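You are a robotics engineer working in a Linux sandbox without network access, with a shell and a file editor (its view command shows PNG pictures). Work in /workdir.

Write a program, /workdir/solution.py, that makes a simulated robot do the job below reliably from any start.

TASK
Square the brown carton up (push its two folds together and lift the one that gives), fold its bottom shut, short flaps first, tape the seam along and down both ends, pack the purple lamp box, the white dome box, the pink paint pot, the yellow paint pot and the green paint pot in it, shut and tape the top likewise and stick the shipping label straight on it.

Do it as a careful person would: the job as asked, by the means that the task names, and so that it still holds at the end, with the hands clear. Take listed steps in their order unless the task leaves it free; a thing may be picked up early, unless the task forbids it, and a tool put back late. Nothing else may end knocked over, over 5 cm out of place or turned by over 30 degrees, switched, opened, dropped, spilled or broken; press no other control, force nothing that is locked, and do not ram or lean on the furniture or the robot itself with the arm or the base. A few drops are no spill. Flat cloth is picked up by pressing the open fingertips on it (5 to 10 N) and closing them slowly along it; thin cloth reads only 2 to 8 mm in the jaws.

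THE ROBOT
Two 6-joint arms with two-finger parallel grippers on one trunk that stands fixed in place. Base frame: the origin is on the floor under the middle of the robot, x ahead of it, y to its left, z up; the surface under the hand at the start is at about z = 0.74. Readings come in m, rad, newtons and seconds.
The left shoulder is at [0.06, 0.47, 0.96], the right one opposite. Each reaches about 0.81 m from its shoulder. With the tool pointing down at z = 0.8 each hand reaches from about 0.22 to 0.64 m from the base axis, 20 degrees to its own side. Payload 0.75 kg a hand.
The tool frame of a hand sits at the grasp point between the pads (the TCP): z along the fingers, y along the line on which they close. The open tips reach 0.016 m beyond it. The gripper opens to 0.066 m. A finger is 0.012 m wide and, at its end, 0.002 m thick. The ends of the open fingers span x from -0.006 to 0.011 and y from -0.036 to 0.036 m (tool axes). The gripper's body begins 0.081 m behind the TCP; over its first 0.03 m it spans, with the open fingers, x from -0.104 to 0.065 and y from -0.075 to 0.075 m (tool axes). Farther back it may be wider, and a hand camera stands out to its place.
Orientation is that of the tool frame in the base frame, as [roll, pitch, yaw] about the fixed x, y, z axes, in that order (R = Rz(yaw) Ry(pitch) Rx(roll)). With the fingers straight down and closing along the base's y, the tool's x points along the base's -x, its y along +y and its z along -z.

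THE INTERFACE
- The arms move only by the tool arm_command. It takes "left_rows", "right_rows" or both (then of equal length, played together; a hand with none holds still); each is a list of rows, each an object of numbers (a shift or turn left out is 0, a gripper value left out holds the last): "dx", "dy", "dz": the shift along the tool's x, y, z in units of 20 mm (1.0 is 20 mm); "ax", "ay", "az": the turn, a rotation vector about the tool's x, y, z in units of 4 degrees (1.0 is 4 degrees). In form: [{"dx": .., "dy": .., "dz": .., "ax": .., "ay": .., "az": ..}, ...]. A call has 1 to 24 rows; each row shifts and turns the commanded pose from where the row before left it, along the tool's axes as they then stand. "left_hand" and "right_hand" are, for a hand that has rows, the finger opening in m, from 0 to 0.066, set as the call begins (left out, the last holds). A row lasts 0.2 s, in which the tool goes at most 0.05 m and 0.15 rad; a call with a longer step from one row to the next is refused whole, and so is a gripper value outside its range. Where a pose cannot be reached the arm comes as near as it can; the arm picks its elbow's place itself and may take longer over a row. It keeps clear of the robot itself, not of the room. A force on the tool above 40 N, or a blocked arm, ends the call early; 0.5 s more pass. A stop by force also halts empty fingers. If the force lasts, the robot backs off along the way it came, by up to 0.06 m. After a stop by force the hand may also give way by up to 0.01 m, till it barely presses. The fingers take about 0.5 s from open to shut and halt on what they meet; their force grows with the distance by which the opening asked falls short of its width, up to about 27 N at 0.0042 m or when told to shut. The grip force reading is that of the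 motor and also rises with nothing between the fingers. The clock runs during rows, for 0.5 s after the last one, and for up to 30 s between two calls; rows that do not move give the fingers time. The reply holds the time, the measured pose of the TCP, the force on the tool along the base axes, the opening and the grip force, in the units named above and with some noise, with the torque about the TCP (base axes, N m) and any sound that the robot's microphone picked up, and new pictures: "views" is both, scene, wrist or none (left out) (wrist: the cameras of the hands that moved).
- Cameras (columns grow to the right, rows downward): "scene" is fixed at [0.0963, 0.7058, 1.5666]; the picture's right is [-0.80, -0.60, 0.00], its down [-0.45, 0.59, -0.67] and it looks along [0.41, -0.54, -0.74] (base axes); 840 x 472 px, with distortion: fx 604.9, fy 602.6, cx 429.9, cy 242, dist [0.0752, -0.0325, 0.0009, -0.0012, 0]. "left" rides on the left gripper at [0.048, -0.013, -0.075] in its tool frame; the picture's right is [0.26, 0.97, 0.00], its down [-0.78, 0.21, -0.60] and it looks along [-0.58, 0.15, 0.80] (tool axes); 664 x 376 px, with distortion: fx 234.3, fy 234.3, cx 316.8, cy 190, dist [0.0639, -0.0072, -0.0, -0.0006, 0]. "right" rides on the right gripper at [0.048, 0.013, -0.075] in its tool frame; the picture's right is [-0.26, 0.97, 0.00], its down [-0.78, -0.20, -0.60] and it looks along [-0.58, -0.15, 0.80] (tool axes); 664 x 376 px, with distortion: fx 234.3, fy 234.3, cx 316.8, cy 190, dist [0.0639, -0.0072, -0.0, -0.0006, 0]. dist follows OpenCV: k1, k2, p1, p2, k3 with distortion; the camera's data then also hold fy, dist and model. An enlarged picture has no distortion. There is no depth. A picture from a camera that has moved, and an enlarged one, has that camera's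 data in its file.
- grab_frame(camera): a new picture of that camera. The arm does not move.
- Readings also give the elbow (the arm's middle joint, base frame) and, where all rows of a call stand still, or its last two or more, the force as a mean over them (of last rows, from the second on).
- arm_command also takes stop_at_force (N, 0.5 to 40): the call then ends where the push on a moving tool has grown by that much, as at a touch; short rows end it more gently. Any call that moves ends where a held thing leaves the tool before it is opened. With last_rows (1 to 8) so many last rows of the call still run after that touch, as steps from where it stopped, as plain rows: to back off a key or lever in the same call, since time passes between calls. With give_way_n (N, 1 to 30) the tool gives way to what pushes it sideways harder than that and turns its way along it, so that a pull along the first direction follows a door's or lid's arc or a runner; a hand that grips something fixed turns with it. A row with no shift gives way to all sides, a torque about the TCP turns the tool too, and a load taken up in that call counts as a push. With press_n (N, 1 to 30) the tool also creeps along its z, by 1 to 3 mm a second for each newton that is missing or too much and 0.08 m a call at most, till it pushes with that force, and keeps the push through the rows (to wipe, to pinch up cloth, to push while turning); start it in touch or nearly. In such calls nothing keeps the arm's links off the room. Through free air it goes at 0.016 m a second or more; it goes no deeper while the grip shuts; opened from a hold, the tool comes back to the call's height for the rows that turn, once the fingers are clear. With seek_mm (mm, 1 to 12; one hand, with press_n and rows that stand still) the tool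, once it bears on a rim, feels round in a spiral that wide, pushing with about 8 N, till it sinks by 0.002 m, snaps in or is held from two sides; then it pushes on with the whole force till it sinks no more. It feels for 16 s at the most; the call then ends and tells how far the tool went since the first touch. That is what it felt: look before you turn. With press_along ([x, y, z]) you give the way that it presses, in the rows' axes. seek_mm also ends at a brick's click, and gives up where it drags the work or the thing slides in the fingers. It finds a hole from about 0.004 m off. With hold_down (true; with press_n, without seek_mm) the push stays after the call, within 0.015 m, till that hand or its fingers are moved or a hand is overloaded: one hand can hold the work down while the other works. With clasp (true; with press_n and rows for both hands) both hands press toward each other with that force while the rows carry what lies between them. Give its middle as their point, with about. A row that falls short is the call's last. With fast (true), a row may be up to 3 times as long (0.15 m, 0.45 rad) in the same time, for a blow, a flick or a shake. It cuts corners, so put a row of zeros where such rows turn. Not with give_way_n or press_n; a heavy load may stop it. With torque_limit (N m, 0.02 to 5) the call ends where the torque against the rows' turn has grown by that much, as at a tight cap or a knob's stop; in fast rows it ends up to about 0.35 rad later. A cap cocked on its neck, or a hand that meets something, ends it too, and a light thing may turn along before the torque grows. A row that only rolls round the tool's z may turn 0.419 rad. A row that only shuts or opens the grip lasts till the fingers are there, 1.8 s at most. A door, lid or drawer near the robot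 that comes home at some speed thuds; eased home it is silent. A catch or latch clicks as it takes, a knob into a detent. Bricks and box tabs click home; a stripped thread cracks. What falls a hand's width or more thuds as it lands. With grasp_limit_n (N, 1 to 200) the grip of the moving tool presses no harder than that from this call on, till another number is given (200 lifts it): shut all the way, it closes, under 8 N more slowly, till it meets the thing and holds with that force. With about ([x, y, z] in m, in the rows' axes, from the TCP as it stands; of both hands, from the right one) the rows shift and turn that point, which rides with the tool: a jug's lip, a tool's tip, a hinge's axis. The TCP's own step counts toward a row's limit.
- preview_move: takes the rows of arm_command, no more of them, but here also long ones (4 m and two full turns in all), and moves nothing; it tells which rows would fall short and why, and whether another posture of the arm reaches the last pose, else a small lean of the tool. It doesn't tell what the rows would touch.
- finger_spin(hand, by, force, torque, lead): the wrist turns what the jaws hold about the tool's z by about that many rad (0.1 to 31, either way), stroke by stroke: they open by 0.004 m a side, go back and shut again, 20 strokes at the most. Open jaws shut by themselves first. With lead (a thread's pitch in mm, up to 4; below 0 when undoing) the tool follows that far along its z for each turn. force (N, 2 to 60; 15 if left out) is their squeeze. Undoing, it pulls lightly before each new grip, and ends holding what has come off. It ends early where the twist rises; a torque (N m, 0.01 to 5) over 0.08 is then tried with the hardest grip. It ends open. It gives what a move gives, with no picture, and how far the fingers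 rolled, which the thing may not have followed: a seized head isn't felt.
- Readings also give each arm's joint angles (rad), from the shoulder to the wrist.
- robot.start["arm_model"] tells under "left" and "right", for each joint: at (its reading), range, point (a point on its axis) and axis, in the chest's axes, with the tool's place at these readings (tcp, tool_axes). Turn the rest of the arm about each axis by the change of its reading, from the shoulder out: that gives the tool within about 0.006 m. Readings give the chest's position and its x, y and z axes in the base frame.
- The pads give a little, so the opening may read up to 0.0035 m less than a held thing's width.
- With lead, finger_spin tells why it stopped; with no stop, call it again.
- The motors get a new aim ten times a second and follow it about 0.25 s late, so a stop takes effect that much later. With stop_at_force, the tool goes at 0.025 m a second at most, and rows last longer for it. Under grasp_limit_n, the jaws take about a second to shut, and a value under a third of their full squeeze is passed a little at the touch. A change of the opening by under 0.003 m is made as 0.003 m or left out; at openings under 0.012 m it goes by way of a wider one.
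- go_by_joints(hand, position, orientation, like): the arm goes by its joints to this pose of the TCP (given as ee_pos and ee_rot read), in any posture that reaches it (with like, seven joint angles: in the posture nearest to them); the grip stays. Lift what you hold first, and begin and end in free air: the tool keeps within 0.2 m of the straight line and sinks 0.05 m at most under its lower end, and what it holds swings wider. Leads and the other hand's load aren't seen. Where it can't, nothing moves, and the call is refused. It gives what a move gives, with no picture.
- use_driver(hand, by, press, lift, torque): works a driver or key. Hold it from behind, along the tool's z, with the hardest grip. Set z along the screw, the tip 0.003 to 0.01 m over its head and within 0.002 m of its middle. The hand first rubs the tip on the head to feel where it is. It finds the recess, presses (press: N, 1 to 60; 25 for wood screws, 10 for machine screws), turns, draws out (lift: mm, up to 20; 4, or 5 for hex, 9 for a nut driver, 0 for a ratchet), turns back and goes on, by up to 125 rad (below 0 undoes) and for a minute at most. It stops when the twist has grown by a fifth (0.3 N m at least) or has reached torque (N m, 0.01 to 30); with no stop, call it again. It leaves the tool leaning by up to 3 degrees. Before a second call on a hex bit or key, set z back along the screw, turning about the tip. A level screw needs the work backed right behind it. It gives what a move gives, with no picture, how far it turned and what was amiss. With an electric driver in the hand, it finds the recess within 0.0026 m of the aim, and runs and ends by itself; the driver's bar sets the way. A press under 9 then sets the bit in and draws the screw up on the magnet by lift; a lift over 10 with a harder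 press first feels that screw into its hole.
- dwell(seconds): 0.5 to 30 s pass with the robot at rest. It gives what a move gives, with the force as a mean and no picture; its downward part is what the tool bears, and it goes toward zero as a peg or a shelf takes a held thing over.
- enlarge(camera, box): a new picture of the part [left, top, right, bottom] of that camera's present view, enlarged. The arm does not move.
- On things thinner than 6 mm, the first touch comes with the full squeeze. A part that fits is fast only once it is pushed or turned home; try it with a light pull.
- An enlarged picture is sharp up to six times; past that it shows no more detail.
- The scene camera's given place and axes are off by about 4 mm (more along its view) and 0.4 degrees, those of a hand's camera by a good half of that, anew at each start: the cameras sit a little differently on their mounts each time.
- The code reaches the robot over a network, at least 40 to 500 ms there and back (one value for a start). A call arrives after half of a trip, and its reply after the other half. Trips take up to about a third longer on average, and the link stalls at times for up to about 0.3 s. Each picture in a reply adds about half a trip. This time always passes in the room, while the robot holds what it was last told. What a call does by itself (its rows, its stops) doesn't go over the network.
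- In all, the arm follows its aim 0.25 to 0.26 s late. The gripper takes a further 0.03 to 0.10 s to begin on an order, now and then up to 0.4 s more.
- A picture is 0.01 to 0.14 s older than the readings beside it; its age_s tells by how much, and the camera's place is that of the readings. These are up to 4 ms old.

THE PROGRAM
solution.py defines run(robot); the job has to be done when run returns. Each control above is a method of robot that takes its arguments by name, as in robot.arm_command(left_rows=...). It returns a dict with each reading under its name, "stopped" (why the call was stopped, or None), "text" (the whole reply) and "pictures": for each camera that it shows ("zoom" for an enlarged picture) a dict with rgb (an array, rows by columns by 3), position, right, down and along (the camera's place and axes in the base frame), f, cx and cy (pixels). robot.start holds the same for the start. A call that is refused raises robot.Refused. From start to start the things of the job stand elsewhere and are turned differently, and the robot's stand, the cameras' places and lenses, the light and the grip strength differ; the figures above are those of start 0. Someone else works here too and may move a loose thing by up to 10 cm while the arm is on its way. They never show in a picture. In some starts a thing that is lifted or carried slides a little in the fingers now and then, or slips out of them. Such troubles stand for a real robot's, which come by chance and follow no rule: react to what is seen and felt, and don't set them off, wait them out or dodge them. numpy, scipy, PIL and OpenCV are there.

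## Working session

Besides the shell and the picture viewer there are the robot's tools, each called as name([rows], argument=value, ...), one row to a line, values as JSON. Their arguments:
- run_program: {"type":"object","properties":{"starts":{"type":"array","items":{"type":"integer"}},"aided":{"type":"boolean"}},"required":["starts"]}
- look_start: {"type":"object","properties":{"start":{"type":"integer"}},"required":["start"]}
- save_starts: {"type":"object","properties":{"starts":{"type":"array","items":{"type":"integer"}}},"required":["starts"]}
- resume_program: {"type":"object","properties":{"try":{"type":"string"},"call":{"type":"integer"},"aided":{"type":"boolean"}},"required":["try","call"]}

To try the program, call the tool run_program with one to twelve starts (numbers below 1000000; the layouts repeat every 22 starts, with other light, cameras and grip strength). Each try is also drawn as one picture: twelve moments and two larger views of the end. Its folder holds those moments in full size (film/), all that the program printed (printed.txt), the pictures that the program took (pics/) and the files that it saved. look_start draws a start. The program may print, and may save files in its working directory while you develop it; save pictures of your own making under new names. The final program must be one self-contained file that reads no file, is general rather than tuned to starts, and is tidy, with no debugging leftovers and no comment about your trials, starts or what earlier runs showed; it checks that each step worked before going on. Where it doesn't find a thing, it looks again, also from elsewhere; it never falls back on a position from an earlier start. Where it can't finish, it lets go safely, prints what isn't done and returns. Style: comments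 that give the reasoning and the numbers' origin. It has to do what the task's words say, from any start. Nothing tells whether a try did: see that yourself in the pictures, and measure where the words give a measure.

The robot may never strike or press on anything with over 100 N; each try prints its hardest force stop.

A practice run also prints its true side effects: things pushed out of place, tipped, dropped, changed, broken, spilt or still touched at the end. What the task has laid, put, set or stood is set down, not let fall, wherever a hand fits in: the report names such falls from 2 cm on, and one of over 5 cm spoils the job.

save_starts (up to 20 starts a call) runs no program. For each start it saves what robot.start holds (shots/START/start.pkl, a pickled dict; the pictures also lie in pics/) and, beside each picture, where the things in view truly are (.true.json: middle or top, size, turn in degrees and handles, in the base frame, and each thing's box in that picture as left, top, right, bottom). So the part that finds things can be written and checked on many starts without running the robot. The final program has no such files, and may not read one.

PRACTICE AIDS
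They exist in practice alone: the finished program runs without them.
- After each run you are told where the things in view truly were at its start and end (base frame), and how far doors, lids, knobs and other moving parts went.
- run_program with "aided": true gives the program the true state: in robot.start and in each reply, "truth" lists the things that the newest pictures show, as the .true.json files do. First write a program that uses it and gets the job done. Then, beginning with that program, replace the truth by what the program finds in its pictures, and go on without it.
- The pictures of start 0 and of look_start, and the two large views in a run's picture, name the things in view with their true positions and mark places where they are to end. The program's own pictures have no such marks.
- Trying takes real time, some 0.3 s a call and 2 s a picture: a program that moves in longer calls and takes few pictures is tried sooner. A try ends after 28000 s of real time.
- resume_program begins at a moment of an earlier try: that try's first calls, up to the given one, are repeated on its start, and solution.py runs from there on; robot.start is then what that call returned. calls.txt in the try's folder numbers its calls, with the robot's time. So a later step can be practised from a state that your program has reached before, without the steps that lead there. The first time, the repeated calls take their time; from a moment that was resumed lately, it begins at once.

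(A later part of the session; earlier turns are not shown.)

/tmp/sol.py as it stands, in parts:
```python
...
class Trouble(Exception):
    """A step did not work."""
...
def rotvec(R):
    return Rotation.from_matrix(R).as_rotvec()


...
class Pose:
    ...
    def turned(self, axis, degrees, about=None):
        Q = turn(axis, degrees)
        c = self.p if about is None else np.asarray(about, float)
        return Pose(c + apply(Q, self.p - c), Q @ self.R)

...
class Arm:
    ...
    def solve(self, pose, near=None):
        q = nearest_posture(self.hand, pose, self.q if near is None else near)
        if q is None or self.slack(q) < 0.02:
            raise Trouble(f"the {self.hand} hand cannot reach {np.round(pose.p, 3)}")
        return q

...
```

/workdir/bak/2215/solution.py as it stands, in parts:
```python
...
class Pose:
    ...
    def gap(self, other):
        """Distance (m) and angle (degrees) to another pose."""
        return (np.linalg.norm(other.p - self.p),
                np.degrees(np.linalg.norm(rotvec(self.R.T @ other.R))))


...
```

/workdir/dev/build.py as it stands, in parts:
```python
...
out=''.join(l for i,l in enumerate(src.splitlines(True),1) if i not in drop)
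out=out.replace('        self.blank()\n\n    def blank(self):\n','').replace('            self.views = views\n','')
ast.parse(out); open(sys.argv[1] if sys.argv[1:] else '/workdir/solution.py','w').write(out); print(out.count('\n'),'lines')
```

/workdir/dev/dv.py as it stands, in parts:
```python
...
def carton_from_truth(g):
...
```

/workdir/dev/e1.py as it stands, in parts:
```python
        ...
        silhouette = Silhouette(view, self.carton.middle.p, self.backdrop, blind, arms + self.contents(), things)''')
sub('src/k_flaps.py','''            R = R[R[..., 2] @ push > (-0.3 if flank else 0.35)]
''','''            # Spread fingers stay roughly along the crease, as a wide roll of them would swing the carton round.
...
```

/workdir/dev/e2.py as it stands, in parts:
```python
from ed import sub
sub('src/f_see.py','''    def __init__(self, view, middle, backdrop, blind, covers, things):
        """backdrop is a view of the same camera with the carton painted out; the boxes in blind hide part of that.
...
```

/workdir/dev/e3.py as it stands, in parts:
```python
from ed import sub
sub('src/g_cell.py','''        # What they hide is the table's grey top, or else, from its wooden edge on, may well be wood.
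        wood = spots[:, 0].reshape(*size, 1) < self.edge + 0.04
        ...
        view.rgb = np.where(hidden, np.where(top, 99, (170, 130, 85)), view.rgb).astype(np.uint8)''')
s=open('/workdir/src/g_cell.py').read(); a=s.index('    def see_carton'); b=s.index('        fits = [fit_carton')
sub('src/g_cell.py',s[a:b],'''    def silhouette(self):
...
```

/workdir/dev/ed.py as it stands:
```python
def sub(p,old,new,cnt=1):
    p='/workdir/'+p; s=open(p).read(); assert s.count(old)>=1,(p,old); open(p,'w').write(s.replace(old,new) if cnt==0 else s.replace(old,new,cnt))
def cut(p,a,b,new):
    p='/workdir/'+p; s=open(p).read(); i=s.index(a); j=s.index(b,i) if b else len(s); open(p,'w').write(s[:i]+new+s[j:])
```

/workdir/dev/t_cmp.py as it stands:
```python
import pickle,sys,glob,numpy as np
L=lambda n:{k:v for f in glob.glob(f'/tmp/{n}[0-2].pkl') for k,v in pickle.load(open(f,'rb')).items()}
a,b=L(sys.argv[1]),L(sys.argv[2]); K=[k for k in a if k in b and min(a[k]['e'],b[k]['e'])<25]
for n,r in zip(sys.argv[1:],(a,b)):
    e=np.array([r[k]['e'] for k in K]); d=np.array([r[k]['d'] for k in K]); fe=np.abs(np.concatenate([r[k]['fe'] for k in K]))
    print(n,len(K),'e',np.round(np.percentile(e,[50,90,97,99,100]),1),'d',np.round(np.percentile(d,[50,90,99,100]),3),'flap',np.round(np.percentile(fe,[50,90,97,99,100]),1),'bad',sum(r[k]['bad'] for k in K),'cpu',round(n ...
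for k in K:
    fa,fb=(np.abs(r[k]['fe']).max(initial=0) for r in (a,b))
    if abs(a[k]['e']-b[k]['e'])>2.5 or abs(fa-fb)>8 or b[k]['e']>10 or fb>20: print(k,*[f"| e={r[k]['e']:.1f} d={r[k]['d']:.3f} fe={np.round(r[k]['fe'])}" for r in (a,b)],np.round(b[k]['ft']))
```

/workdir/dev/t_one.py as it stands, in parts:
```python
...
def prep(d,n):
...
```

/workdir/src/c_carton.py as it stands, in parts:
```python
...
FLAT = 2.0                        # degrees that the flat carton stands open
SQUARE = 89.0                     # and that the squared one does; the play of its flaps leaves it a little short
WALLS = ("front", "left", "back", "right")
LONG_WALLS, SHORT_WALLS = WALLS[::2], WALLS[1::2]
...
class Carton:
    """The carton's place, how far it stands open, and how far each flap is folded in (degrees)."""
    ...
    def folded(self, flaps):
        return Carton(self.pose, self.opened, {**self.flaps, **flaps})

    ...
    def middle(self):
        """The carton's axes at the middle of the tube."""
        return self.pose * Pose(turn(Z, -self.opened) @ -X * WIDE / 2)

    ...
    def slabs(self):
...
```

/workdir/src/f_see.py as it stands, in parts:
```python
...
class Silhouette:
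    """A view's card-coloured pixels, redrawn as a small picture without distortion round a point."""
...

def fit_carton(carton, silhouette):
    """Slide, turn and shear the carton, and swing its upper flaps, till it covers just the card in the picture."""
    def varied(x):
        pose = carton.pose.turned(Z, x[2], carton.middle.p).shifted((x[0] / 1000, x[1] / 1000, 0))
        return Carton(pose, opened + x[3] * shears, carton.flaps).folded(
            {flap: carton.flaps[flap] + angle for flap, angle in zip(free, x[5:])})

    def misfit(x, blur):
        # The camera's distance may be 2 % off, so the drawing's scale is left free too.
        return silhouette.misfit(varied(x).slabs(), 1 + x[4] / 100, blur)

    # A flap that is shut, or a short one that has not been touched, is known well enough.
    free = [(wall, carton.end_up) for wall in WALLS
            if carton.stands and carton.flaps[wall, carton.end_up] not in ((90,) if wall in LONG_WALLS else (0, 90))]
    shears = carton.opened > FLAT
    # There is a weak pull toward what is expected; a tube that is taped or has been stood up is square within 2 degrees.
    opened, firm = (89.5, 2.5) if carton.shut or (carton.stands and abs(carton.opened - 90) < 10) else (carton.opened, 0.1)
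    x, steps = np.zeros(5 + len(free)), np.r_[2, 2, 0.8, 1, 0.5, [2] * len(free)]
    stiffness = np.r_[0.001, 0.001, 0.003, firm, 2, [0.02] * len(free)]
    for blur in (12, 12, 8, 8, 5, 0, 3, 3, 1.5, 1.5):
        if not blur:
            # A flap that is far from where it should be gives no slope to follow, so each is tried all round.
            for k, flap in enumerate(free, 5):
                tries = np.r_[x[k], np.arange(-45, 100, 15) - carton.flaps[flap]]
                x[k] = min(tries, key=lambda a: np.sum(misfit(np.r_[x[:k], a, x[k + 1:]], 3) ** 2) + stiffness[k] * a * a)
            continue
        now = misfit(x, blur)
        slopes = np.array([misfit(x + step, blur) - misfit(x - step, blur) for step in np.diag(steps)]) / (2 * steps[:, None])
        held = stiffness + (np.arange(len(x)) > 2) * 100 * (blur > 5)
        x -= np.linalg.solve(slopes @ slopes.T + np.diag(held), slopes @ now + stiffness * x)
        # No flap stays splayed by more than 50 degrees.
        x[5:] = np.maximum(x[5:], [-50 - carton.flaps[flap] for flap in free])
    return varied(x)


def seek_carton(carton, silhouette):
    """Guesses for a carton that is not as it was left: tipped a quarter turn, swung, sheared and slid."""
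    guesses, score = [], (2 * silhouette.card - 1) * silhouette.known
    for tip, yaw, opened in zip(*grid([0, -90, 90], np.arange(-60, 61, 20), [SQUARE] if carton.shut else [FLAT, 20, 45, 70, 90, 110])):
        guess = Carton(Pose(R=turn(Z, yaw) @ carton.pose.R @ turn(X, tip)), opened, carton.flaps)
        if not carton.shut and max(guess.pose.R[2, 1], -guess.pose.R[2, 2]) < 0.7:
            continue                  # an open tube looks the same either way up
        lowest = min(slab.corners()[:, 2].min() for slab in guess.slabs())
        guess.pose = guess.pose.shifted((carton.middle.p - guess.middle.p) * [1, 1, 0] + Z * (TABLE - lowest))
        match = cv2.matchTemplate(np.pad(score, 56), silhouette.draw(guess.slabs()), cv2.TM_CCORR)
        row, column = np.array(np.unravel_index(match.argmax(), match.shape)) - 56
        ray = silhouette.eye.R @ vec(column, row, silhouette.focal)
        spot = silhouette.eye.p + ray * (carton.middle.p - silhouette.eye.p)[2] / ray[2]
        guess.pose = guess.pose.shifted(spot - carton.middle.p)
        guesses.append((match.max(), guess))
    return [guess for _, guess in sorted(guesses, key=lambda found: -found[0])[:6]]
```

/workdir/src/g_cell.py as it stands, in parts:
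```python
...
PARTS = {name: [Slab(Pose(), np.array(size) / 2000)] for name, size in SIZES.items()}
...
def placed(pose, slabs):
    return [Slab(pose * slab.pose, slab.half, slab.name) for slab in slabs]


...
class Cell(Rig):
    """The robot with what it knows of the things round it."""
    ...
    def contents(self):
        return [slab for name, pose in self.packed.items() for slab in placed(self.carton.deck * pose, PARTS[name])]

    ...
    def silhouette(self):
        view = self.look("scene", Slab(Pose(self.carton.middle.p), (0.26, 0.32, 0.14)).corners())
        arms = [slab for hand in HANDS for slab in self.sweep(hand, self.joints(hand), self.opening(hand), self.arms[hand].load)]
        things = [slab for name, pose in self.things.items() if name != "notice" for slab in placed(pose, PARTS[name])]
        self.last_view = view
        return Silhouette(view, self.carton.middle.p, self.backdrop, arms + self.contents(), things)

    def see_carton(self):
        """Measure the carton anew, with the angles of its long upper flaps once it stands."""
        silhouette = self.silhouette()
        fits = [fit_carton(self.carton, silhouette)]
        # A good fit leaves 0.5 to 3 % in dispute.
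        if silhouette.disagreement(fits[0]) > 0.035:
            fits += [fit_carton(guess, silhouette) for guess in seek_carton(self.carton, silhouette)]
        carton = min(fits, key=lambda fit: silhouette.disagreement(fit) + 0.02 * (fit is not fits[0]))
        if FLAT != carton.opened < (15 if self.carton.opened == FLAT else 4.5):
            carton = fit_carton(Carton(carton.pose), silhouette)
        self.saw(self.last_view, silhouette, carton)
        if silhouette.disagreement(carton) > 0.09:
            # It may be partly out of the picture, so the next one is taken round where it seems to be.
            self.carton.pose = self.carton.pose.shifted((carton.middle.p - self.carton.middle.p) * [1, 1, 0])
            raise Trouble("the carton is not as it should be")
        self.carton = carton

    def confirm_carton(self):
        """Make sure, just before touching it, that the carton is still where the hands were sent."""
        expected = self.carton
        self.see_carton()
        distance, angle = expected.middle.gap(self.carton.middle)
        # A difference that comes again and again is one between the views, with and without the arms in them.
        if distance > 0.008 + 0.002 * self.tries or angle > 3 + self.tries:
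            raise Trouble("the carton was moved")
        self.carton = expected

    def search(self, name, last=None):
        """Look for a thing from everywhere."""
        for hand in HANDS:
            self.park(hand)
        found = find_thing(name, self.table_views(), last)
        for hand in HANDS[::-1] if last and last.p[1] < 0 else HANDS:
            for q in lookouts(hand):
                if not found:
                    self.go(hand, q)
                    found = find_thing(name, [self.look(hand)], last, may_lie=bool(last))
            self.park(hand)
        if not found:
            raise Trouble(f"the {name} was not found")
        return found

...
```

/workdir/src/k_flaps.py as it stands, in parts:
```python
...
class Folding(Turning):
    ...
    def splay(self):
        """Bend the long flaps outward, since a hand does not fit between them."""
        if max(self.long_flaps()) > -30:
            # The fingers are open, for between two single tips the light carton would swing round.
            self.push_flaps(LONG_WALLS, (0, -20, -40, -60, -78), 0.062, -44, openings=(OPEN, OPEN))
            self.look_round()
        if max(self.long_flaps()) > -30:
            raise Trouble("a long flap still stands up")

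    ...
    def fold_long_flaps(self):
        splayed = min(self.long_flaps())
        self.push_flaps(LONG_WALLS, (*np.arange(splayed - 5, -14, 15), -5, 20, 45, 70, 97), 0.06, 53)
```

```bash
cd /workdir/dev; grep "SAW n\|^bias\|^===" ../runs/099_start44/log.txt | cut -c1-170 | sed 's/mid=\[[^]]*\]//' | head -64; python - <<'E'
import pickle,numpy as np
C={k:v for p in (0,1) for k,v in pickle.load(open(f'/tmp/conf{p}.pkl','rb')).items()}
A=np.array([v[0] for v in C.values()]); B=np.array([v[1] for v in C.values()]); ok=A[:,5]<12
np.set_printoptions(precision=3,suppress=True)
print(len(A),ok.sum())
print('still: dis',np.percentile(A[ok,1],[50,90,99,100]),'gain',np.percentile(A[ok,1]-A[ok,2],[50,90,99,100]),'dist',np.percentile(A[ok,3],[50,90,99,100]),'ang',np.percentile(A[ok,4],[50,90,99,100]))
for k,v in C.items():
    a=v[0]
    if a[3]>8 or a[4]>3 or a[1]>0.06 or a[5]>12: print(k,np.round(a,3))
for s in (15,25,50):
    b=B[ok&(B[:,0]==s)]; print(s,len(b),'dis',np.percentile(b[:,1],[0,2,10,50]),'gain',np.percentile(b[:,1]-b[:,2],[0,2,10,50]),'dist',np.percentile(b[:,3],[0,2,10,50]))
E
```

```text
=== 0 square n 25 clock 74.1
   SAW n=26 d=0.005 moved=1  open=2.0  | err=[ 0.8  1.3 -0.1] [-0.1 -0.1  0.3] true open=2 
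   SAW n=64 d=0.009 moved=1  open=2.0  | err=[ 1.5  1.5 -0. ] [ 0. -0. -0.] true open=2 
   SAW n=67 d=0.016 moved=7  open=2.0  | err=[ 1.7  1.6 -0. ] [0. 0. 0.] true open=2 
   SAW n=70 d=0.025 moved=0  open=2.0  | err=[ 2.1  2.2 -0. ] [ 0.  -0.   0.2] true open=2 
   SAW n=74 d=0.012 moved=1  open=2.0  | err=[ 1.8  1.7 -0. ] [0.  0.  0.1] true open=2 
   SAW n=95 d=0.008 moved=2  open=93.5  | err=[2.2 1.9 0.4] [-0.1  0.1  0.3] true open=94 
=== 1 stand_up -1 n 95 clock 279.8
   SAW n=96 d=0.008 moved=0  open=93.7  | err=[2.  1.8 0.3] [-0.1  0.1  0.3] true open=94 
   SAW n=102 d=0.013 moved=0  open=93.8  | err=[2.5 1.8 0.6] [-0.  -0.1  0.1] true open=94 
=== 2 fold_short_flaps n 109 clock 317.8
   SAW n=111 d=0.005 moved=7  open=90.8 f-1=0 b-1=0 | err=[ 3.1  2.9 -0.2] [ 0.  -0.   0.1] true open=90 0 0
   SAW n=117 d=0.012 moved=2  open=89.8 f-1=0 b-1=-1 | err=[ 1.8  0.9 -0.3] [-0.   0.   1.9] true open=90 0 0
=== 3 fold_long_flaps n 123 clock 378.1
   SAW n=129 d=0.005 moved=4  open=91.8 f-1=0 b-1=-1 | err=[ 2.9  3.  -0.1] [0.  0.  0.2] true open=92 -0 -0
   SAW n=135 d=0.022 moved=2  open=89.9 f-1=0 b-1=-4 | err=[ 2.1  1.5 -0.2] [-0.  -0.   2.5] true open=92 -0 -0
=== 4 tape n 138 clock 438.0
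   SAW n=142 d=0.005 moved=4  open=91.3 f-1=53 b-1=51 | err=[ 6.1  4.3 -0.1] [ 0.1  0.  -0.3] true open=92 53 49
   SAW n=146 d=0.007 moved=1  open=91.0 f-1=53 b-1=51 | err=[ 6.4  3.6 -0.2] [-0.  -0.  -0.2] true open=92 53 49
   SAW n=205 d=0.006 moved=2  open=90.7 f-1=80 b-1=80 | err=[ 2.8  1.5 -0.1] [0. 0. 0.] true open=92 90 90
=== 5 lay_down n 220 clock 686.1
   SAW n=221 d=0.007 moved=1  open=89.0 f-1=90 b-1=90 | err=[ 4.5  0.  -0.1] [0.1 0.1 0.6] true open=92 90 90
   SAW n=231 d=0.028 moved=2  open=89.0 f-1=90 b-1=90 | err=[ 6.4  1.4 -0.2] [-0.1  0.   4.4] true open=92 90 90
   SAW n=242 d=0.006 moved=2  open=89.0 f-1=90 b-1=90 | err=[ 4.4  0.1 -0.1] [0.  0.  0.6] true open=92 90 90
   SAW n=251 d=0.028 moved=2  open=89.0 f-1=90 b-1=90 | err=[ 6.   1.1 -0.2] [-0.1  0.   4.5] true open=92 90 90
=== 6 stand_up 1 n 268 clock 831.4
   SAW n=277 d=0.019 moved=8  open=89.0  | err=[ 6.7  3.4 -0.4] [ 0.4  1.  -2.4] true open=89 
   SAW n=283 d=0.018 moved=1  open=89.0  | err=[7.5 4.8 0.5] [-0.1  0.1 -2.4] true open=91 
=== 7 splay n 289 clock 882.5
   SAW n=291 d=0.012 moved=8  open=89.0 f1=-3 b1=0 | err=[-0.7 -3.7  0.8] [ 0.  -0.  -1.3] true open=91 1 0
   SAW n=297 d=0.032 moved=2  open=89.0 f1=8 b1=0 | err=[-1.5 -1.7  0.6] [ 0.  -0.   0.7] true open=91 1 0
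   SAW n=304 d=0.019 moved=1  open=89.0 f1=-44 b1=-45 | err=[ 6.8 -1.8  0.7] [ 0.1 -0.1 -3.3] true open=91 -42 -41
=== 8 pack lamp n 306 clock 939.7
   SAW n=307 d=0.015 moved=4  open=89.0 f1=-42 b1=-45 | err=[5.5 2.4 0.6] [0.2 0.1 0.4] true open=89 -42 -41
=== 9 pack dome n 325 clock 985.4
   SAW n=327 d=0.015 moved=1  open=89.0 f1=-43 b1=-45 | err=[5.3 2.8 0.6] [0.1 0.  0.3] true open=89 -42 -41
=== 10 pack pink n 351 clock 1037.7
   SAW n=353 d=0.018 moved=2  open=89.0 f1=-38 b1=-45 | err=[ 2.6 -0.7  0.7] [ 0.1 -0.  -1. ] true open=91 -42 -41
=== 11 pack yellow n 375 clock 1092.0
   SAW n=377 d=0.018 moved=1  open=89.0 f1=-35 b1=-45 | err=[ 1.9 -1.8  0.7] [ 0.1 -0.1 -1.2] true open=91 -41 -41
=== 12 pack green n 398 clock 1139.5
   SAW n=400 d=0.018 moved=0  open=89.0 f1=-34 b1=-46 | err=[ 2.1 -1.4  0.7] [ 0.1 -0.1 -1.2] true open=91 -41 -41
=== 13 make_way n 423 clock 1192.8
   SAW n=426 d=0.017 moved=0  open=89.0 f1=-33 b1=-46 | err=[ 2.  -1.7  0.7] [ 0.1 -0.1 -1.2] true open=91 -41 -41
=== 14 fold_short_flaps n 431 clock 1214.4
   SAW n=434 d=0.018 moved=1  open=89.0 f1=-32 b1=-46 | err=[ 2.2 -1.   0.7] [ 0.1 -0.1 -1.2] true open=91 -41 -41
   SAW n=441 d=0.028 moved=2  open=89.0 f1=-32 b1=-46 | err=[1.6 1.3 0.7] [ 0.1 -0.1 -1.2] true open=91 -41 -41
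   SAW n=455 d=0.009 moved=9  open=89.0 f1=-38 b1=-44 | err=[2.5 2.3 0.7] [ 0.1 -0.  -2.1] true open=91 -41 -41
   SAW n=461 d=0.014 moved=0  open=89.0 f1=-41 b1=-43 | err=[2.5 2.5 0.7] [ 0.  -0.1 -1.8] true open=91 -41 -41
   SAW n=475 d=0.010 moved=10  open=89.0 f1=-48 b1=-45 | err=[7.  6.6 0.7] [ 0.1 -0.  -1.9] true open=91 -41 -41
   SAW n=481 d=0.015 moved=5  open=89.0 f1=-43 b1=-44 | err=[3.  2.9 0.7] [ 0.  -0.  -1.9] true open=91 -41 -41
=== 15 fold_long_flaps n 486 clock 1431.7
   SAW n=490 d=0.010 moved=3  open=89.0 f1=-52 b1=-46 | err=[8.8 8.5 0.7] [ 0.2 -0.  -1.8] true open=91 -41 -41
   SAW n=502 d=0.032 moved=7  open=89.0 f1=-47 b1=-44 | err=[4.2 3.2 0.6] [ 0.1 -0.  -1.3] true open=91 -41 -41
=== 16 tape n 505 clock 1500.3
   SAW n=510 d=0.006 moved=2  open=89.0 f1=57 b1=54 | err=[7.2 8.2 0.9] [-0.1  0.1 -1.5] true open=91 54 53
   SAW n=514 d=0.005 moved=1  open=89.0 f1=57 b1=55 | err=[8.2 8.4 0.7] [-0.   0.  -1.3] true open=91 54 53
   SAW n=575 d=0.011 moved=8  open=89.0 f1=80 b1=80 | err=[1.9 2.4 1. ] [-0.1  0.  -1.8] true open=91 90 80
=== 17 label n 575 clock 1712.2
   SAW n=576 d=0.009 moved=0  open=89.0 f1=90 b1=90 | err=[2.1 2.6 1. ] [-0.1  0.  -1.8] true open=91 90 90
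   SAW n=634 d=0.016 moved=1  open=89.0 f1=90 b1=90 | err=[2.3 3.1 0.8] [ 0.1 -0.  -2.1] true open=91 90 90
297 272
still: dis [0.011 0.027 0.06  0.078] gain [0.002 0.014 0.049 0.069] dist [ 1.043  2.957 10.585 11.151] ang [0.228 0.931 2.42  3.919]
('099_start37', 98) [ 0.     0.143  0.008 22.395  5.552 41.994]
('099_start37', 101) [ 0.     0.055  0.008  5.408  3.756 18.597]
('099_start37', 107) [ 0.     0.067  0.009  5.175  3.627 17.028]
('099_start37', 110) [ 0.     0.044  0.007  4.934  2.326 12.291]
('100_start49', 51) [ 0.     0.091  0.011  9.042  6.592 28.564]
('100_start49', 61) [ 0.     0.051  0.016  8.52   4.225 23.627]
('100_start49', 225) [ 0.     0.02   0.006  7.748  3.919 10.636]
('100_start49', 246) [ 0.     0.023  0.007  8.29   4.327 12.146]
('100_start52', 155) [ 0.     0.046  0.014 14.783  0.178 40.383]
('100_start52', 165) [ 0.     0.101  0.052 19.939  4.928 83.032]
('100_start52', 213) [ 0.     0.112  0.057 19.84   5.668 76.468]
('100_start52', 259) [ 0.     0.118  0.055 21.916  5.687 77.08 ]
('100_start52', 304) [ 0.     0.123  0.056 22.235  5.367 77.691]
('100_start52', 354) [ 0.     0.107  0.051 19.641  4.275 66.586]
('100_start52', 412) [ 0.     0.12   0.045 24.075  6.003 71.05 ]
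('100_start54', 57) [ 0.     0.078  0.009  9.329  0.788 10.457]
('100_start57', 36) [ 0.     0.155  0.007 12.886 17.713 74.837]
('100_start57', 52) [ 0.     0.049  0.008  3.198  4.086 15.726]
('099_start40', 52) [ 0.     0.075  0.016  9.298  0.459 11.098]
('099_start44', 283) [ 0.     0.02   0.021  3.565  1.544 13.434]
('099_start44', 297) [ 0.     0.018  0.005 10.83   3.768  7.038]
('099_start44', 481) [ 0.     0.012  0.01   3.033  0.263 13.521]
('099_start44', 502) [ 0.     0.018  0.015  4.12   1.066 16.048]
('099_start44', 514) [ 0.     0.005  0.003  2.702  0.94  13.986]
('099_start51', 51) [ 0.     0.043  0.008 11.727  6.01  37.582]
('099_start51', 54) [ 0.     0.041  0.005 10.677  5.836 34.39 ]
('100_start48', 74) [ 0.     0.076  0.005  8.967  5.756 28.917]
('100_start48', 81) [ 0.     0.031  0.005 11.151  0.314 10.182]
('100_start48', 103) [ 0.     0.028  0.005 10.567  0.491  6.908]
('100_start48', 106) [0.    0.033 0.004 9.218 1.003 8.189]
('100_start53', 84) [ 0.     0.173  0.012 21.787  0.431 19.621]
('100_start55', 53) [ 0.     0.075  0.013 10.631  0.601  9.159]
('102_start75', 94) [ 0.     0.152  0.014 20.828  0.291 20.8  ]
15 92 dis [0.028 0.048 0.06  0.089] gain [0.024 0.038 0.049 0.08 ] dist [12.283 12.908 13.722 14.945]
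25 88 dis [0.044 0.06  0.096 0.152] gain [0.035 0.054 0.089 0.143] dist [14.565 22.279 23.749 24.968]
50 92 dis [0.114 0.143 0.183 0.288] gain [0.104 0.136 0.174 0.28 ] dist [41.483 46.041 48.222 49.995]
```

```bash
cd /workdir/dev; cat > e4.py <<'E'
from ed import sub
s=open('/workdir/src/g_cell.py').read(); a=s.index('        expected = self.carton\n'); b=s.index('    def search')
sub('src/g_cell.py',s[a:b],'''        silhouette = self.silhouette()
        seen = fit_carton(self.carton, silhouette)
        distance, angle = self.carton.middle.gap(seen.middle)
        before, after = map(silhouette.disagreement, (self.carton, seen))
        self.saw(self.last_view, silhouette, seen)
        # A difference that comes again and again is one between the views, with and without the arms in them.
        shifted = distance > 0.008 + 0.002 * self.tries or angle > 3 + self.tries
        # The arms hide much, so a shift counts only if it explains the picture better, as one of 15 mm does by 0.03.
        if before > 0.2 or (shifted and before - after > 0.02):
            self.carton = seen
            raise Trouble("the carton was moved")

''')
s=open('/workdir/src/f_see.py').read(); a=s.index('def fit_carton'); b=s.index('def seek_carton')
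sub('src/f_see.py',s[a:b],'''def fit_carton(carton, silhouette):
    """Slide, turn and shear the carton, and swing its upper flaps, till it covers just the card in the picture."""
    def varied(x):
        pose = carton.pose.turned(Z, x[2], carton.middle.p).shifted((x[0] / 1000, x[1] / 1000, 0))
        return Carton(pose, x[3] if carton.opened > FLAT else carton.opened, carton.flaps).folded(dict(zip(free, x[5:])))

    def misfit(x, blur):
        # The camera's distance may be 2 % off, so the drawing's scale is left free too.
        return silhouette.misfit(varied(x).slabs(), 1 + x[4] / 100, blur)

    # A flap that is shut, or a short one that has not been touched, is known well enough.
    free = [(wall, carton.end_up) for wall in WALLS
            if carton.stands and carton.flaps[wall, carton.end_up] not in ((90,) if wall in LONG_WALLS else (0, 90))]
    # There is a weak pull toward what is expected; a tube that is taped or has been stood up is square within 2 degrees.
    opened, firm = (89.5, 2.5) if carton.shut or (carton.stands and abs(carton.opened - 90) < 10) else (carton.opened, 0.1)
    expected = np.r_[0.0, 0, 0, opened, 0, [carton.flaps[flap] for flap in free]]
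    stiffness = np.r_[0.001, 0.001, 0.003, firm, 2, [0.02] * len(free)]
    x, steps = expected.copy(), np.r_[2, 2, 0.8, 1, 0.5, [2] * len(free)]
    for blur in (12, 12, 8, 8, 5, 0, 3, 3, 1.5, 1.5):
        if not blur:
            # A flap that is far from where it should be gives no slope to follow, so each is tried all round.
            for k, flap in enumerate(free, 5):
                x[k] = min(x[k], *range(-45, 100, 15), key=lambda a: (
                    np.sum(misfit(np.r_[x[:k], a, x[k + 1:]], 3) ** 2) + stiffness[k] * (a - expected[k]) ** 2))
                # A long flap that seems near one of its angles of rest is taken to be within 2 degrees of it.
                for rest in FLAP_RESTS if flap[0] in LONG_WALLS else ():
                    if abs(x[k] - rest) < 14:
                        expected[k], stiffness[k] = rest, 2.5
            continue
        now = misfit(x, blur)
        slopes = np.array([misfit(x + step, blur) - misfit(x - step, blur) for step in np.diag(steps)]) / (2 * steps[:, None])
        held = stiffness + (np.arange(len(x)) > 2) * 100 * (blur > 5)
        x -= np.linalg.solve(slopes @ slopes.T + np.diag(held), slopes @ now + stiffness * (x - expected))
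        x[5:] = np.maximum(x[5:], SPLAYED - 8)
    return varied(x)


''')
sub('src/c_carton.py','''WALLS = ("front"''','''FLAP_RESTS = SPLAYED, UPRIGHT, CREASED = -42.0, 0.0, 53.0      # where a long flap springs back to, by how it was last bent
WALLS = ("front"''')
sub('src/k_flaps.py','0.062, -44, openings','0.062, SPLAYED, openings')
sub('src/k_flaps.py','0.06, 53)','0.06, CREASED)')
sub('dev/build.py','''.replace('            self.views = views\\n','')''','''.replace('            self.views = views\\n','').replace('        self.last_view = view\\n','')''')
E
PYTHONPATH=. python e4.py; grep -n "53\b\|-44\|UPRIGHT" ../src/*.py | grep -v "^../src/e_plan\|GUN\|block" | cut -c1-170; rm /tmp/new*.pkl; time (python t_reg.py 0 new 102_ start44 start49 start55 start58 start54 2>/dev/null & python t_reg.py 1 new 102_ start44 start49 start55 start58 start54 2>/dev/null; wait); python t_cmp.py old new | cut -c1-200 | grep -v "102_start80\|start55" | head -60
```

```text
../src/c_carton.py:13:FLAP_RESTS = SPLAYED, UPRIGHT, CREASED = -42.0, 0.0, 53.0      # where a long flap springs back to, by how it was last bent
../src/f_see.py:35:OUTLINES["gun"] = np.r_[rectangle((-153, -23.5), (-28.5, -6), 16, 42), circle(35, 9.3, 26, 35.5)]
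../src/h_carry.py:8:SLOTS = {"lamp": ((-35, -32), (-31, -20), 90), "dome": ((19, -59), (25, -47), 0), "pink": ((-23, 62), (-23, 53), 0),
../src/l_tape.py:255:                self.carton = self.carton.folded(dict.fromkeys(flaps, 53))
../src/l_tape.py:266:        # Loose flaps spring back to 53 degrees. Shut ones hardly show in the outline, and may read as low as 69.
old 189 e [ 3.3  6.3  8.3 13.2 15. ] d [0.009 0.02  0.029 0.03 ] flap [ 1.   9.  10.4 12.  16.8] bad 0 cpu 0.62
new 189 e [ 3.1  7.  10.9 12.4 13.7] d [0.009 0.017 0.032 0.034] flap [ 0.6  9.1 35.5 36.  36.5] bad 0 cpu 0.67
('099_start44', 142) | e=8.6 d=0.005 fe=[-0.  1.] | e=11.7 d=0.006 fe=[-0.  3.] [53. 49.]
('099_start44', 277) | e=11.7 d=0.019 fe=[] | e=12.3 d=0.023 fe=[] []
('099_start44', 307) | e=7.6 d=0.016 fe=[-0. -4.] | e=10.3 d=0.011 fe=[-0. -1.] [-42. -41.]
('099_start44', 353) | e=5.7 d=0.018 fe=[ 1. -4.] | e=12.5 d=0.011 fe=[-0. -1.] [-42. -41.]
('099_start44', 400) | e=5.2 d=0.020 fe=[ 8. -4.] | e=12.3 d=0.011 fe=[-1. -1.] [-41. -41.]
('099_start44', 426) | e=5.6 d=0.021 fe=[ 8. -6.] | e=11.8 d=0.011 fe=[-1. -1.] [-41. -41.]
('099_start44', 475) | e=13.1 d=0.010 fe=[-6. -4.] | e=10.4 d=0.018 fe=[-1. -1.] [-41. -41.]
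('099_start44', 490) | e=15.0 d=0.009 fe=[-10.  -4.] | e=9.3 d=0.015 fe=[-1. -1.] [-41. -41.]
('099_start44', 510) | e=13.6 d=0.006 fe=[4. 0.] | e=6.1 d=0.009 fe=[ 0. -0.] [54. 53.]
('100_start58', 90) | e=4.1 d=0.006 fe=[] | e=1.3 d=0.001 fe=[] []
('100_start58', 91) | e=4.3 d=0.007 fe=[] | e=1.2 d=0.001 fe=[] []
('100_start58', 139) | e=4.5 d=0.010 fe=[-10.  -1.] | e=1.9 d=0.008 fe=[-1. -0.] [54. 53.]
('100_start58', 250) | e=3.7 d=0.011 fe=[-0. -9.] | e=2.0 d=0.015 fe=[-1. -0.] [1. 0.]
('100_start58', 291) | e=2.0 d=0.013 fe=[  1. -10.] | e=1.8 d=0.012 fe=[ 1. -1.] [-43. -40.]
('100_start58', 317) | e=1.7 d=0.018 fe=[  1. -10.] | e=1.5 d=0.016 fe=[ 1. -1.] [-43. -40.]
('100_start58', 346) | e=1.7 d=0.020 fe=[  0. -11.] | e=1.6 d=0.017 fe=[ 1. -1.] [-43. -40.]
('100_start58', 369) | e=1.8 d=0.021 fe=[  1. -11.] | e=2.0 d=0.017 fe=[ 1. -1.] [-43. -40.]
('100_start58', 396) | e=1.8 d=0.020 fe=[  1. -12.] | e=1.6 d=0.017 fe=[ 1. -2.] [-43. -40.]
('100_start58', 418) | e=1.8 d=0.021 fe=[  0. -12.] | e=1.6 d=0.016 fe=[ 1. -1.] [-43. -40.]
('100_start58', 426) | e=1.8 d=0.022 fe=[  1. -12.] | e=1.7 d=0.018 fe=[ 1. -1.] [-43. -40.]
('100_start58', 443) | e=2.1 d=0.017 fe=[ -2. -12.] | e=1.8 d=0.009 fe=[ 1. -1.] [-43. -40.]
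('100_start58', 459) | e=3.6 d=0.009 fe=[ -1. -10.] | e=1.7 d=0.008 fe=[-0. -1.] [54. 53.]
('100_start49', 213) | e=9.5 d=0.005 fe=[  0. -10.] | e=13.7 d=0.004 fe=[  0. -11.] [80. 90.]
('100_start49', 236) | e=6.3 d=0.006 fe=[-0. -0.] | e=10.4 d=0.006 fe=[-0. -0.] [90. 90.]
('100_start54', 510) | e=3.0 d=0.004 fe=[ -1. -10.] | e=3.0 d=0.010 fe=[-0.  0.] [80 80]
('100_start54', 585) | e=3.4 d=0.004 fe=[ -1. -10.] | e=3.4 d=0.009 fe=[0. 0.] [80 80]
('100_start54', 657) | e=3.1 d=0.003 fe=[ -1. -10.] | e=3.1 d=0.009 fe=[0. 0.] [80 80]
('100_start54', 719) | e=2.8 d=0.003 fe=[ -1. -10.] | e=2.9 d=0.009 fe=[0. 0.] [80 80]
('100_start54', 787) | e=2.3 d=0.003 fe=[ -2. -10.] | e=2.5 d=0.009 fe=[-0.  0.] [80 80]
('100_start54', 857) | e=3.3 d=0.003 fe=[ -1. -10.] | e=3.3 d=0.010 fe=[0. 0.] [80 80]
('100_start54', 930) | e=3.0 d=0.004 fe=[ -1. -10.] | e=3.1 d=0.009 fe=[0. 0.] [80 80]
real	3m25.506s
user	6m15.197s
sys	0m2.390s
```

```bash
cd /workdir/dev; sed -i 's/range(-45, 100, 15)/range(-44, 100, 15)/' ../src/f_see.py; sed -i 's/FLAP_RESTS = SPLAYED, UPRIGHT, CREASED = -42.0, 0.0, 53.0      # where a long flap springs back to, by how it was last bent/SPLAYED, CREASED = -42.0, 53.0     # degrees that a long flap springs back to, bent outward and inward/' ../src/c_carton.py; sed -i 's/for rest in FLAP_RESTS if/for rest in (SPLAYED, 0, CREASED) if/' ../src/f_see.py; sed -i 's/dict.fromkeys(flaps, 53)/dict.fromkeys(flaps, CREASED)/' ../src/l_tape.py
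cat >> t_one.py <<'E'
    class G: pass
    for a in sys.argv[1:]:
        d,n=a.split('/'); g,v,s0,c0=prep(d,int(n)); T=pickle.load(open(f'/workdir/runs/{d}/see{int(n):03d}.pkl','rb'))[4]; o=G(); o.T=T; o.carton=g.carton; t=carton_from_truth(o); Cell.see_carton(g); s,c=g.last
        print(a,np.round(v.pose.p,2),[(np.round((c.middle.p-t.middle.p-g.bias)*1000,1),np.round(np.degrees(rotvec(c.pose.R@t.pose.R.T))[2],1),round(c.opened,1)) for c in (c0,c)],t.opened)
E
python t_one.py 099_start44/353 099_start44/142 100_start49/213 100_start49/236
```

```text
5.0257768630981445
3.7756643295288086
3.451582908630371
3.5591814517974854
3.6300315856933594
099_start44/353 [-0.68 -1.05  1.83] [(array([ 2.6, -0.7,  0.7]), np.float64(-1.0), np.float64(89.0)), (array([ 6.9, -4.3,  0.7]), np.float64(-2.8), np.float64(89.9))] 91.4
3.3459107875823975
099_start44/142 [-0.68 -1.05  1.83] [(array([ 6.1,  4.3, -0.1]), np.float64(-0.3), np.float64(91.3)), (array([ 7. ,  5.3, -0.1]), np.float64(1.3), np.float64(89.9))] 91.8
3.4668688774108887
100_start49/213 [-0.32 -0.87  1.73] [(array([ 1.2, -0.4, -0.1]), np.float64(0.2), np.float64(91.7)), (array([-2.7, -3.5, -0.1]), np.float64(4.0), np.float64(89.6))] 90.7
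3.9498260021209717
100_start49/236 [-0.32 -0.87  1.73] [(array([-1.1, -2.3, -0.1]), np.float64(4.1), np.float64(89.0)), (array([-1.4, -2.9, -0.1]), np.float64(3.1), np.float64(89.8))] 90.7
```

View /workdir/v/m1.png

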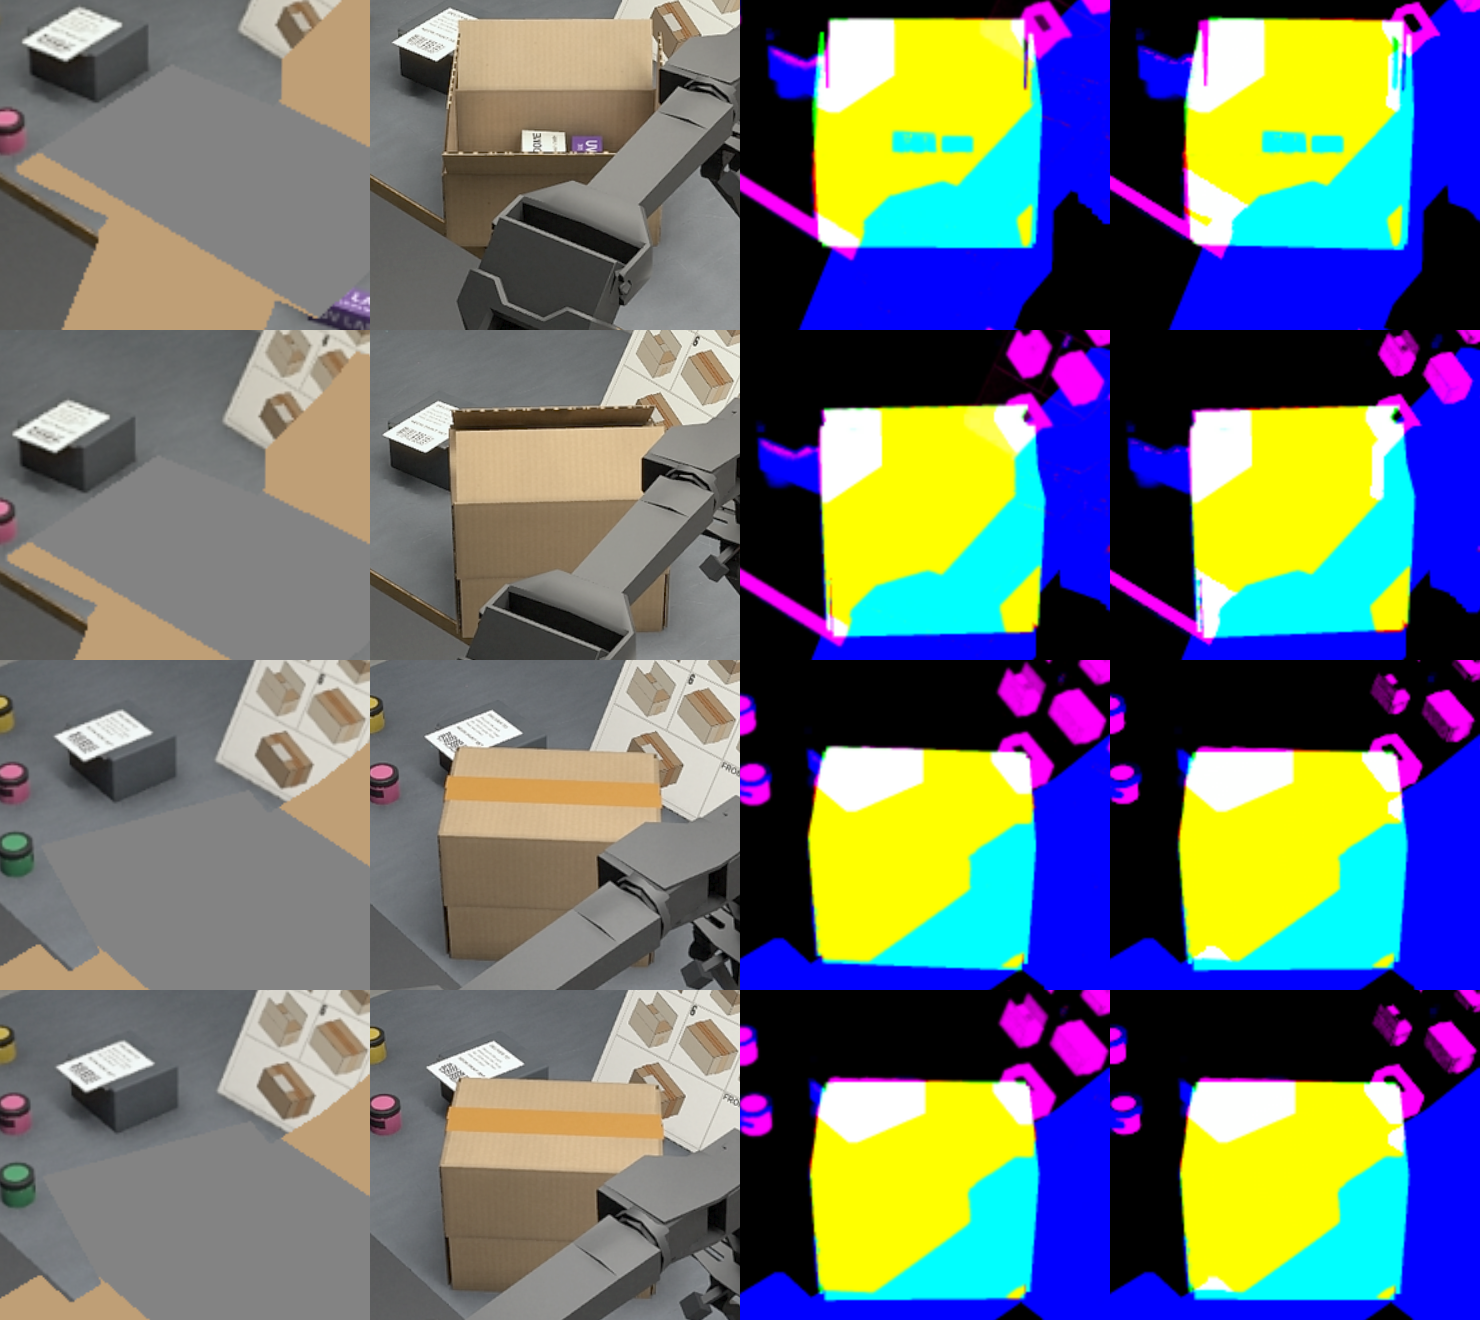

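```bash
cd /workdir/dev; cat > e5.py <<'E'
from ed import sub
sub('src/g_cell.py','''        things = [slab for name, pose in self.things.items() if name != "notice" for slab in placed(pose, PARTS[name])]
        self.last_view = view
        return Silhouette(view, self.carton.middle.p, self.backdrop, arms + self.contents(), things)''','''        warm, others = ([slab for name in names if name in self.things for slab in placed(self.things[name], PARTS[name])]
                        for names in (("gun", "pink", "yellow"), ("lamp", "dome", "green", "feeder")))
        self.last_view = view
        return Silhouette(view, self.carton.middle.p, self.backdrop, arms + self.contents() + others, warm)''')
E
PYTHONPATH=. python e5.py; rm /tmp/new*.pkl; time (python t_reg.py 2 new start44 start75 2>/dev/null & python t_reg.py 0 new start49 2>/dev/null; wait); python t_cmp.py old new | cut -c1-200 | head -60
```

```text
old 62 e [ 5.7  8.1 13.2 14.2 15. ] d [0.008 0.017 0.02  0.021] flap [ 1.   8.6 10.3 10.4 11.3] bad 0 cpu 0.62
new 62 e [ 5.   7.9 10.  11.8 12.2] d [0.008 0.017 0.02  0.025] flap [ 0.5  2.1 10.1 10.3 11.4] bad 0 cpu 0.67
('099_start44', 142) | e=8.6 d=0.005 fe=[-0.  1.] | e=11.6 d=0.007 fe=[-0.  3.] [53. 49.]
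('099_start44', 277) | e=11.7 d=0.019 fe=[] | e=12.2 d=0.025 fe=[] []
('099_start44', 475) | e=13.1 d=0.010 fe=[-6. -4.] | e=8.4 d=0.012 fe=[-1. -1.] [-41. -41.]
('099_start44', 490) | e=15.0 d=0.009 fe=[-10.  -4.] | e=7.9 d=0.012 fe=[-1. -1.] [-41. -41.]
('099_start44', 510) | e=13.6 d=0.006 fe=[4. 0.] | e=5.2 d=0.008 fe=[ 0. -0.] [54. 53.]
('100_start49', 136) | e=7.8 d=0.004 fe=[-2.  2.] | e=3.6 d=0.007 fe=[-1. -0.] [53. 53.]
('100_start49', 213) | e=9.5 d=0.005 fe=[  0. -10.] | e=4.2 d=0.007 fe=[  0. -10.] [80. 90.]
('100_start49', 214) | e=7.3 d=0.006 fe=[ 0. -0.] | e=4.6 d=0.007 fe=[ 0. -0.] [90. 90.]
('100_start49', 308) | e=6.8 d=0.014 fe=[-3. -0.] | e=4.0 d=0.017 fe=[-1. -0.] [1. 0.]
real	1m31.593s
user	2m35.646s
sys	0m1.278s
```

```bash
cd /workdir; cat runs/101_start75/printed.txt | head -20; ls runs/101_start75/pics | grep png | tail -32 | tr '\n' ' '; grep -n "SAW n\|^===\|TROUBLE" runs/102_start75/log.txt | cut -c1-190 | tail -14
```

```text
Trouble: the pink was moved.
Trouble: the left hand finds no room.
Trouble: the left hand finds no room.
Trouble: the left hand finds no room.
Trouble: the left hand finds no room.
Trouble: the left hand finds no room.
Trouble: the left hand finds no room.
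Trouble: the left hand finds no room.
Stopped, as the step failed each time. Not done: spread its long flaps, pack the lamp box, pack the dome box, pack the pink pot, pack the yellow pot, pack the green pot, move the goods clear of the flaps, fold the short top flaps, fold the long top flaps, tape the top, stick the label on.
245_right.png 257_right.png 261_zoom.png 262_zoom.png 263_zoom.png 264_zoom.png 273_zoom.png 299_zoom.png 300_zoom.png 301_zoom.png 305_zoom.png 315_zoom.png 316_zoom.png 317_zoom.png 318_zoom.png 319_zoom.png 320_zoom.png 321_zoom.png 322_zoom.png 323_zoom.png 324_zoom.png 325_zoom.png 326_zoom.png 327_zoom.png 328_zoom.png 329_zoom.png 330_zoom.png 331_zoom.png 332_zoom.png 333_zoom.png 334_zoom.png 335_zoom.png 221:   SAW n=235 d=0.005 moved=2 mid=[ 0.393 -0.023  0.876] open=90.6 f-1=74 b-1=79 | err=[ 2.2  1.1 -0.1] [-0.   0.1  0.3] true open=91 80 90
222:=== 5 lay_down n 235 clock 649.6
223:   SAW n=236 d=0.004 moved=0 mid=[ 0.393 -0.023  0.876] open=90.8 f-1=90 b-1=90 | err=[ 2.2  1.3 -0.1] [-0.   0.1  0.3] true open=91 90 90
263:   SAW n=243 d=0.004 moved=0 mid=[ 0.393 -0.022  0.876] open=90.4 f-1=90 b-1=90 | err=[ 2.   1.4 -0.2] [0.1 0.1 0.3] true open=91 90 90
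284:=== 6 stand_up 1 n 260 clock 718.3
285:   SAW n=265 d=0.006 moved=18 mid=[0.469 0.007 0.829] open=91.0  | err=[2.2 0.6 0.6] [-0.2 -0.1 -0.4] true open=91 
292:   SAW n=274 d=0.007 moved=0 mid=[0.469 0.007 0.829] open=90.9  | err=[ 2.  -0.3  0.5] [-0.  -0.2 -1. ] true open=91 
306:=== 7 splay n 281 clock 764.1
307:   SAW n=285 d=0.004 moved=7 mid=[ 0.397 -0.007  0.793] open=89.8 f1=0 b1=0 | err=[0.9 2.3 0.8] [0.  0.1 0.4] true open=89 0 0
311:   SAW n=291 d=0.009 moved=0 mid=[ 0.397 -0.007  0.793] open=89.6 f1=0 b1=0 | err=[1.4 0.7 0.7] [ 0.  -0.  -0.6] true open=91 0 0
317:   SAW n=298 d=0.003 moved=5 mid=[ 0.392 -0.01   0.793] open=90.0 f1=-45 b1=-42 | err=[1.6 1.5 0.8] [ 0.  -0.1 -0.1] true open=90 -44 -44
319:=== 8 pack lamp n 300 clock 824.2
320:   SAW n=301 d=0.003 moved=0 mid=[ 0.392 -0.01   0.793] open=90.0 f1=-44 b1=-42 | err=[1.5 1.5 0.8] [ 0.  -0.1 -0.2] true open=90 -44 -42
340:   SAW n=329 d=0.004 moved=1 mid=[ 0.393 -0.009  0.793] open=90.0 f1=-44 b1=-42 | err=[0.7 1.6 0.9] [-0.   0.  -0.4] true open=90 -44 -42
```

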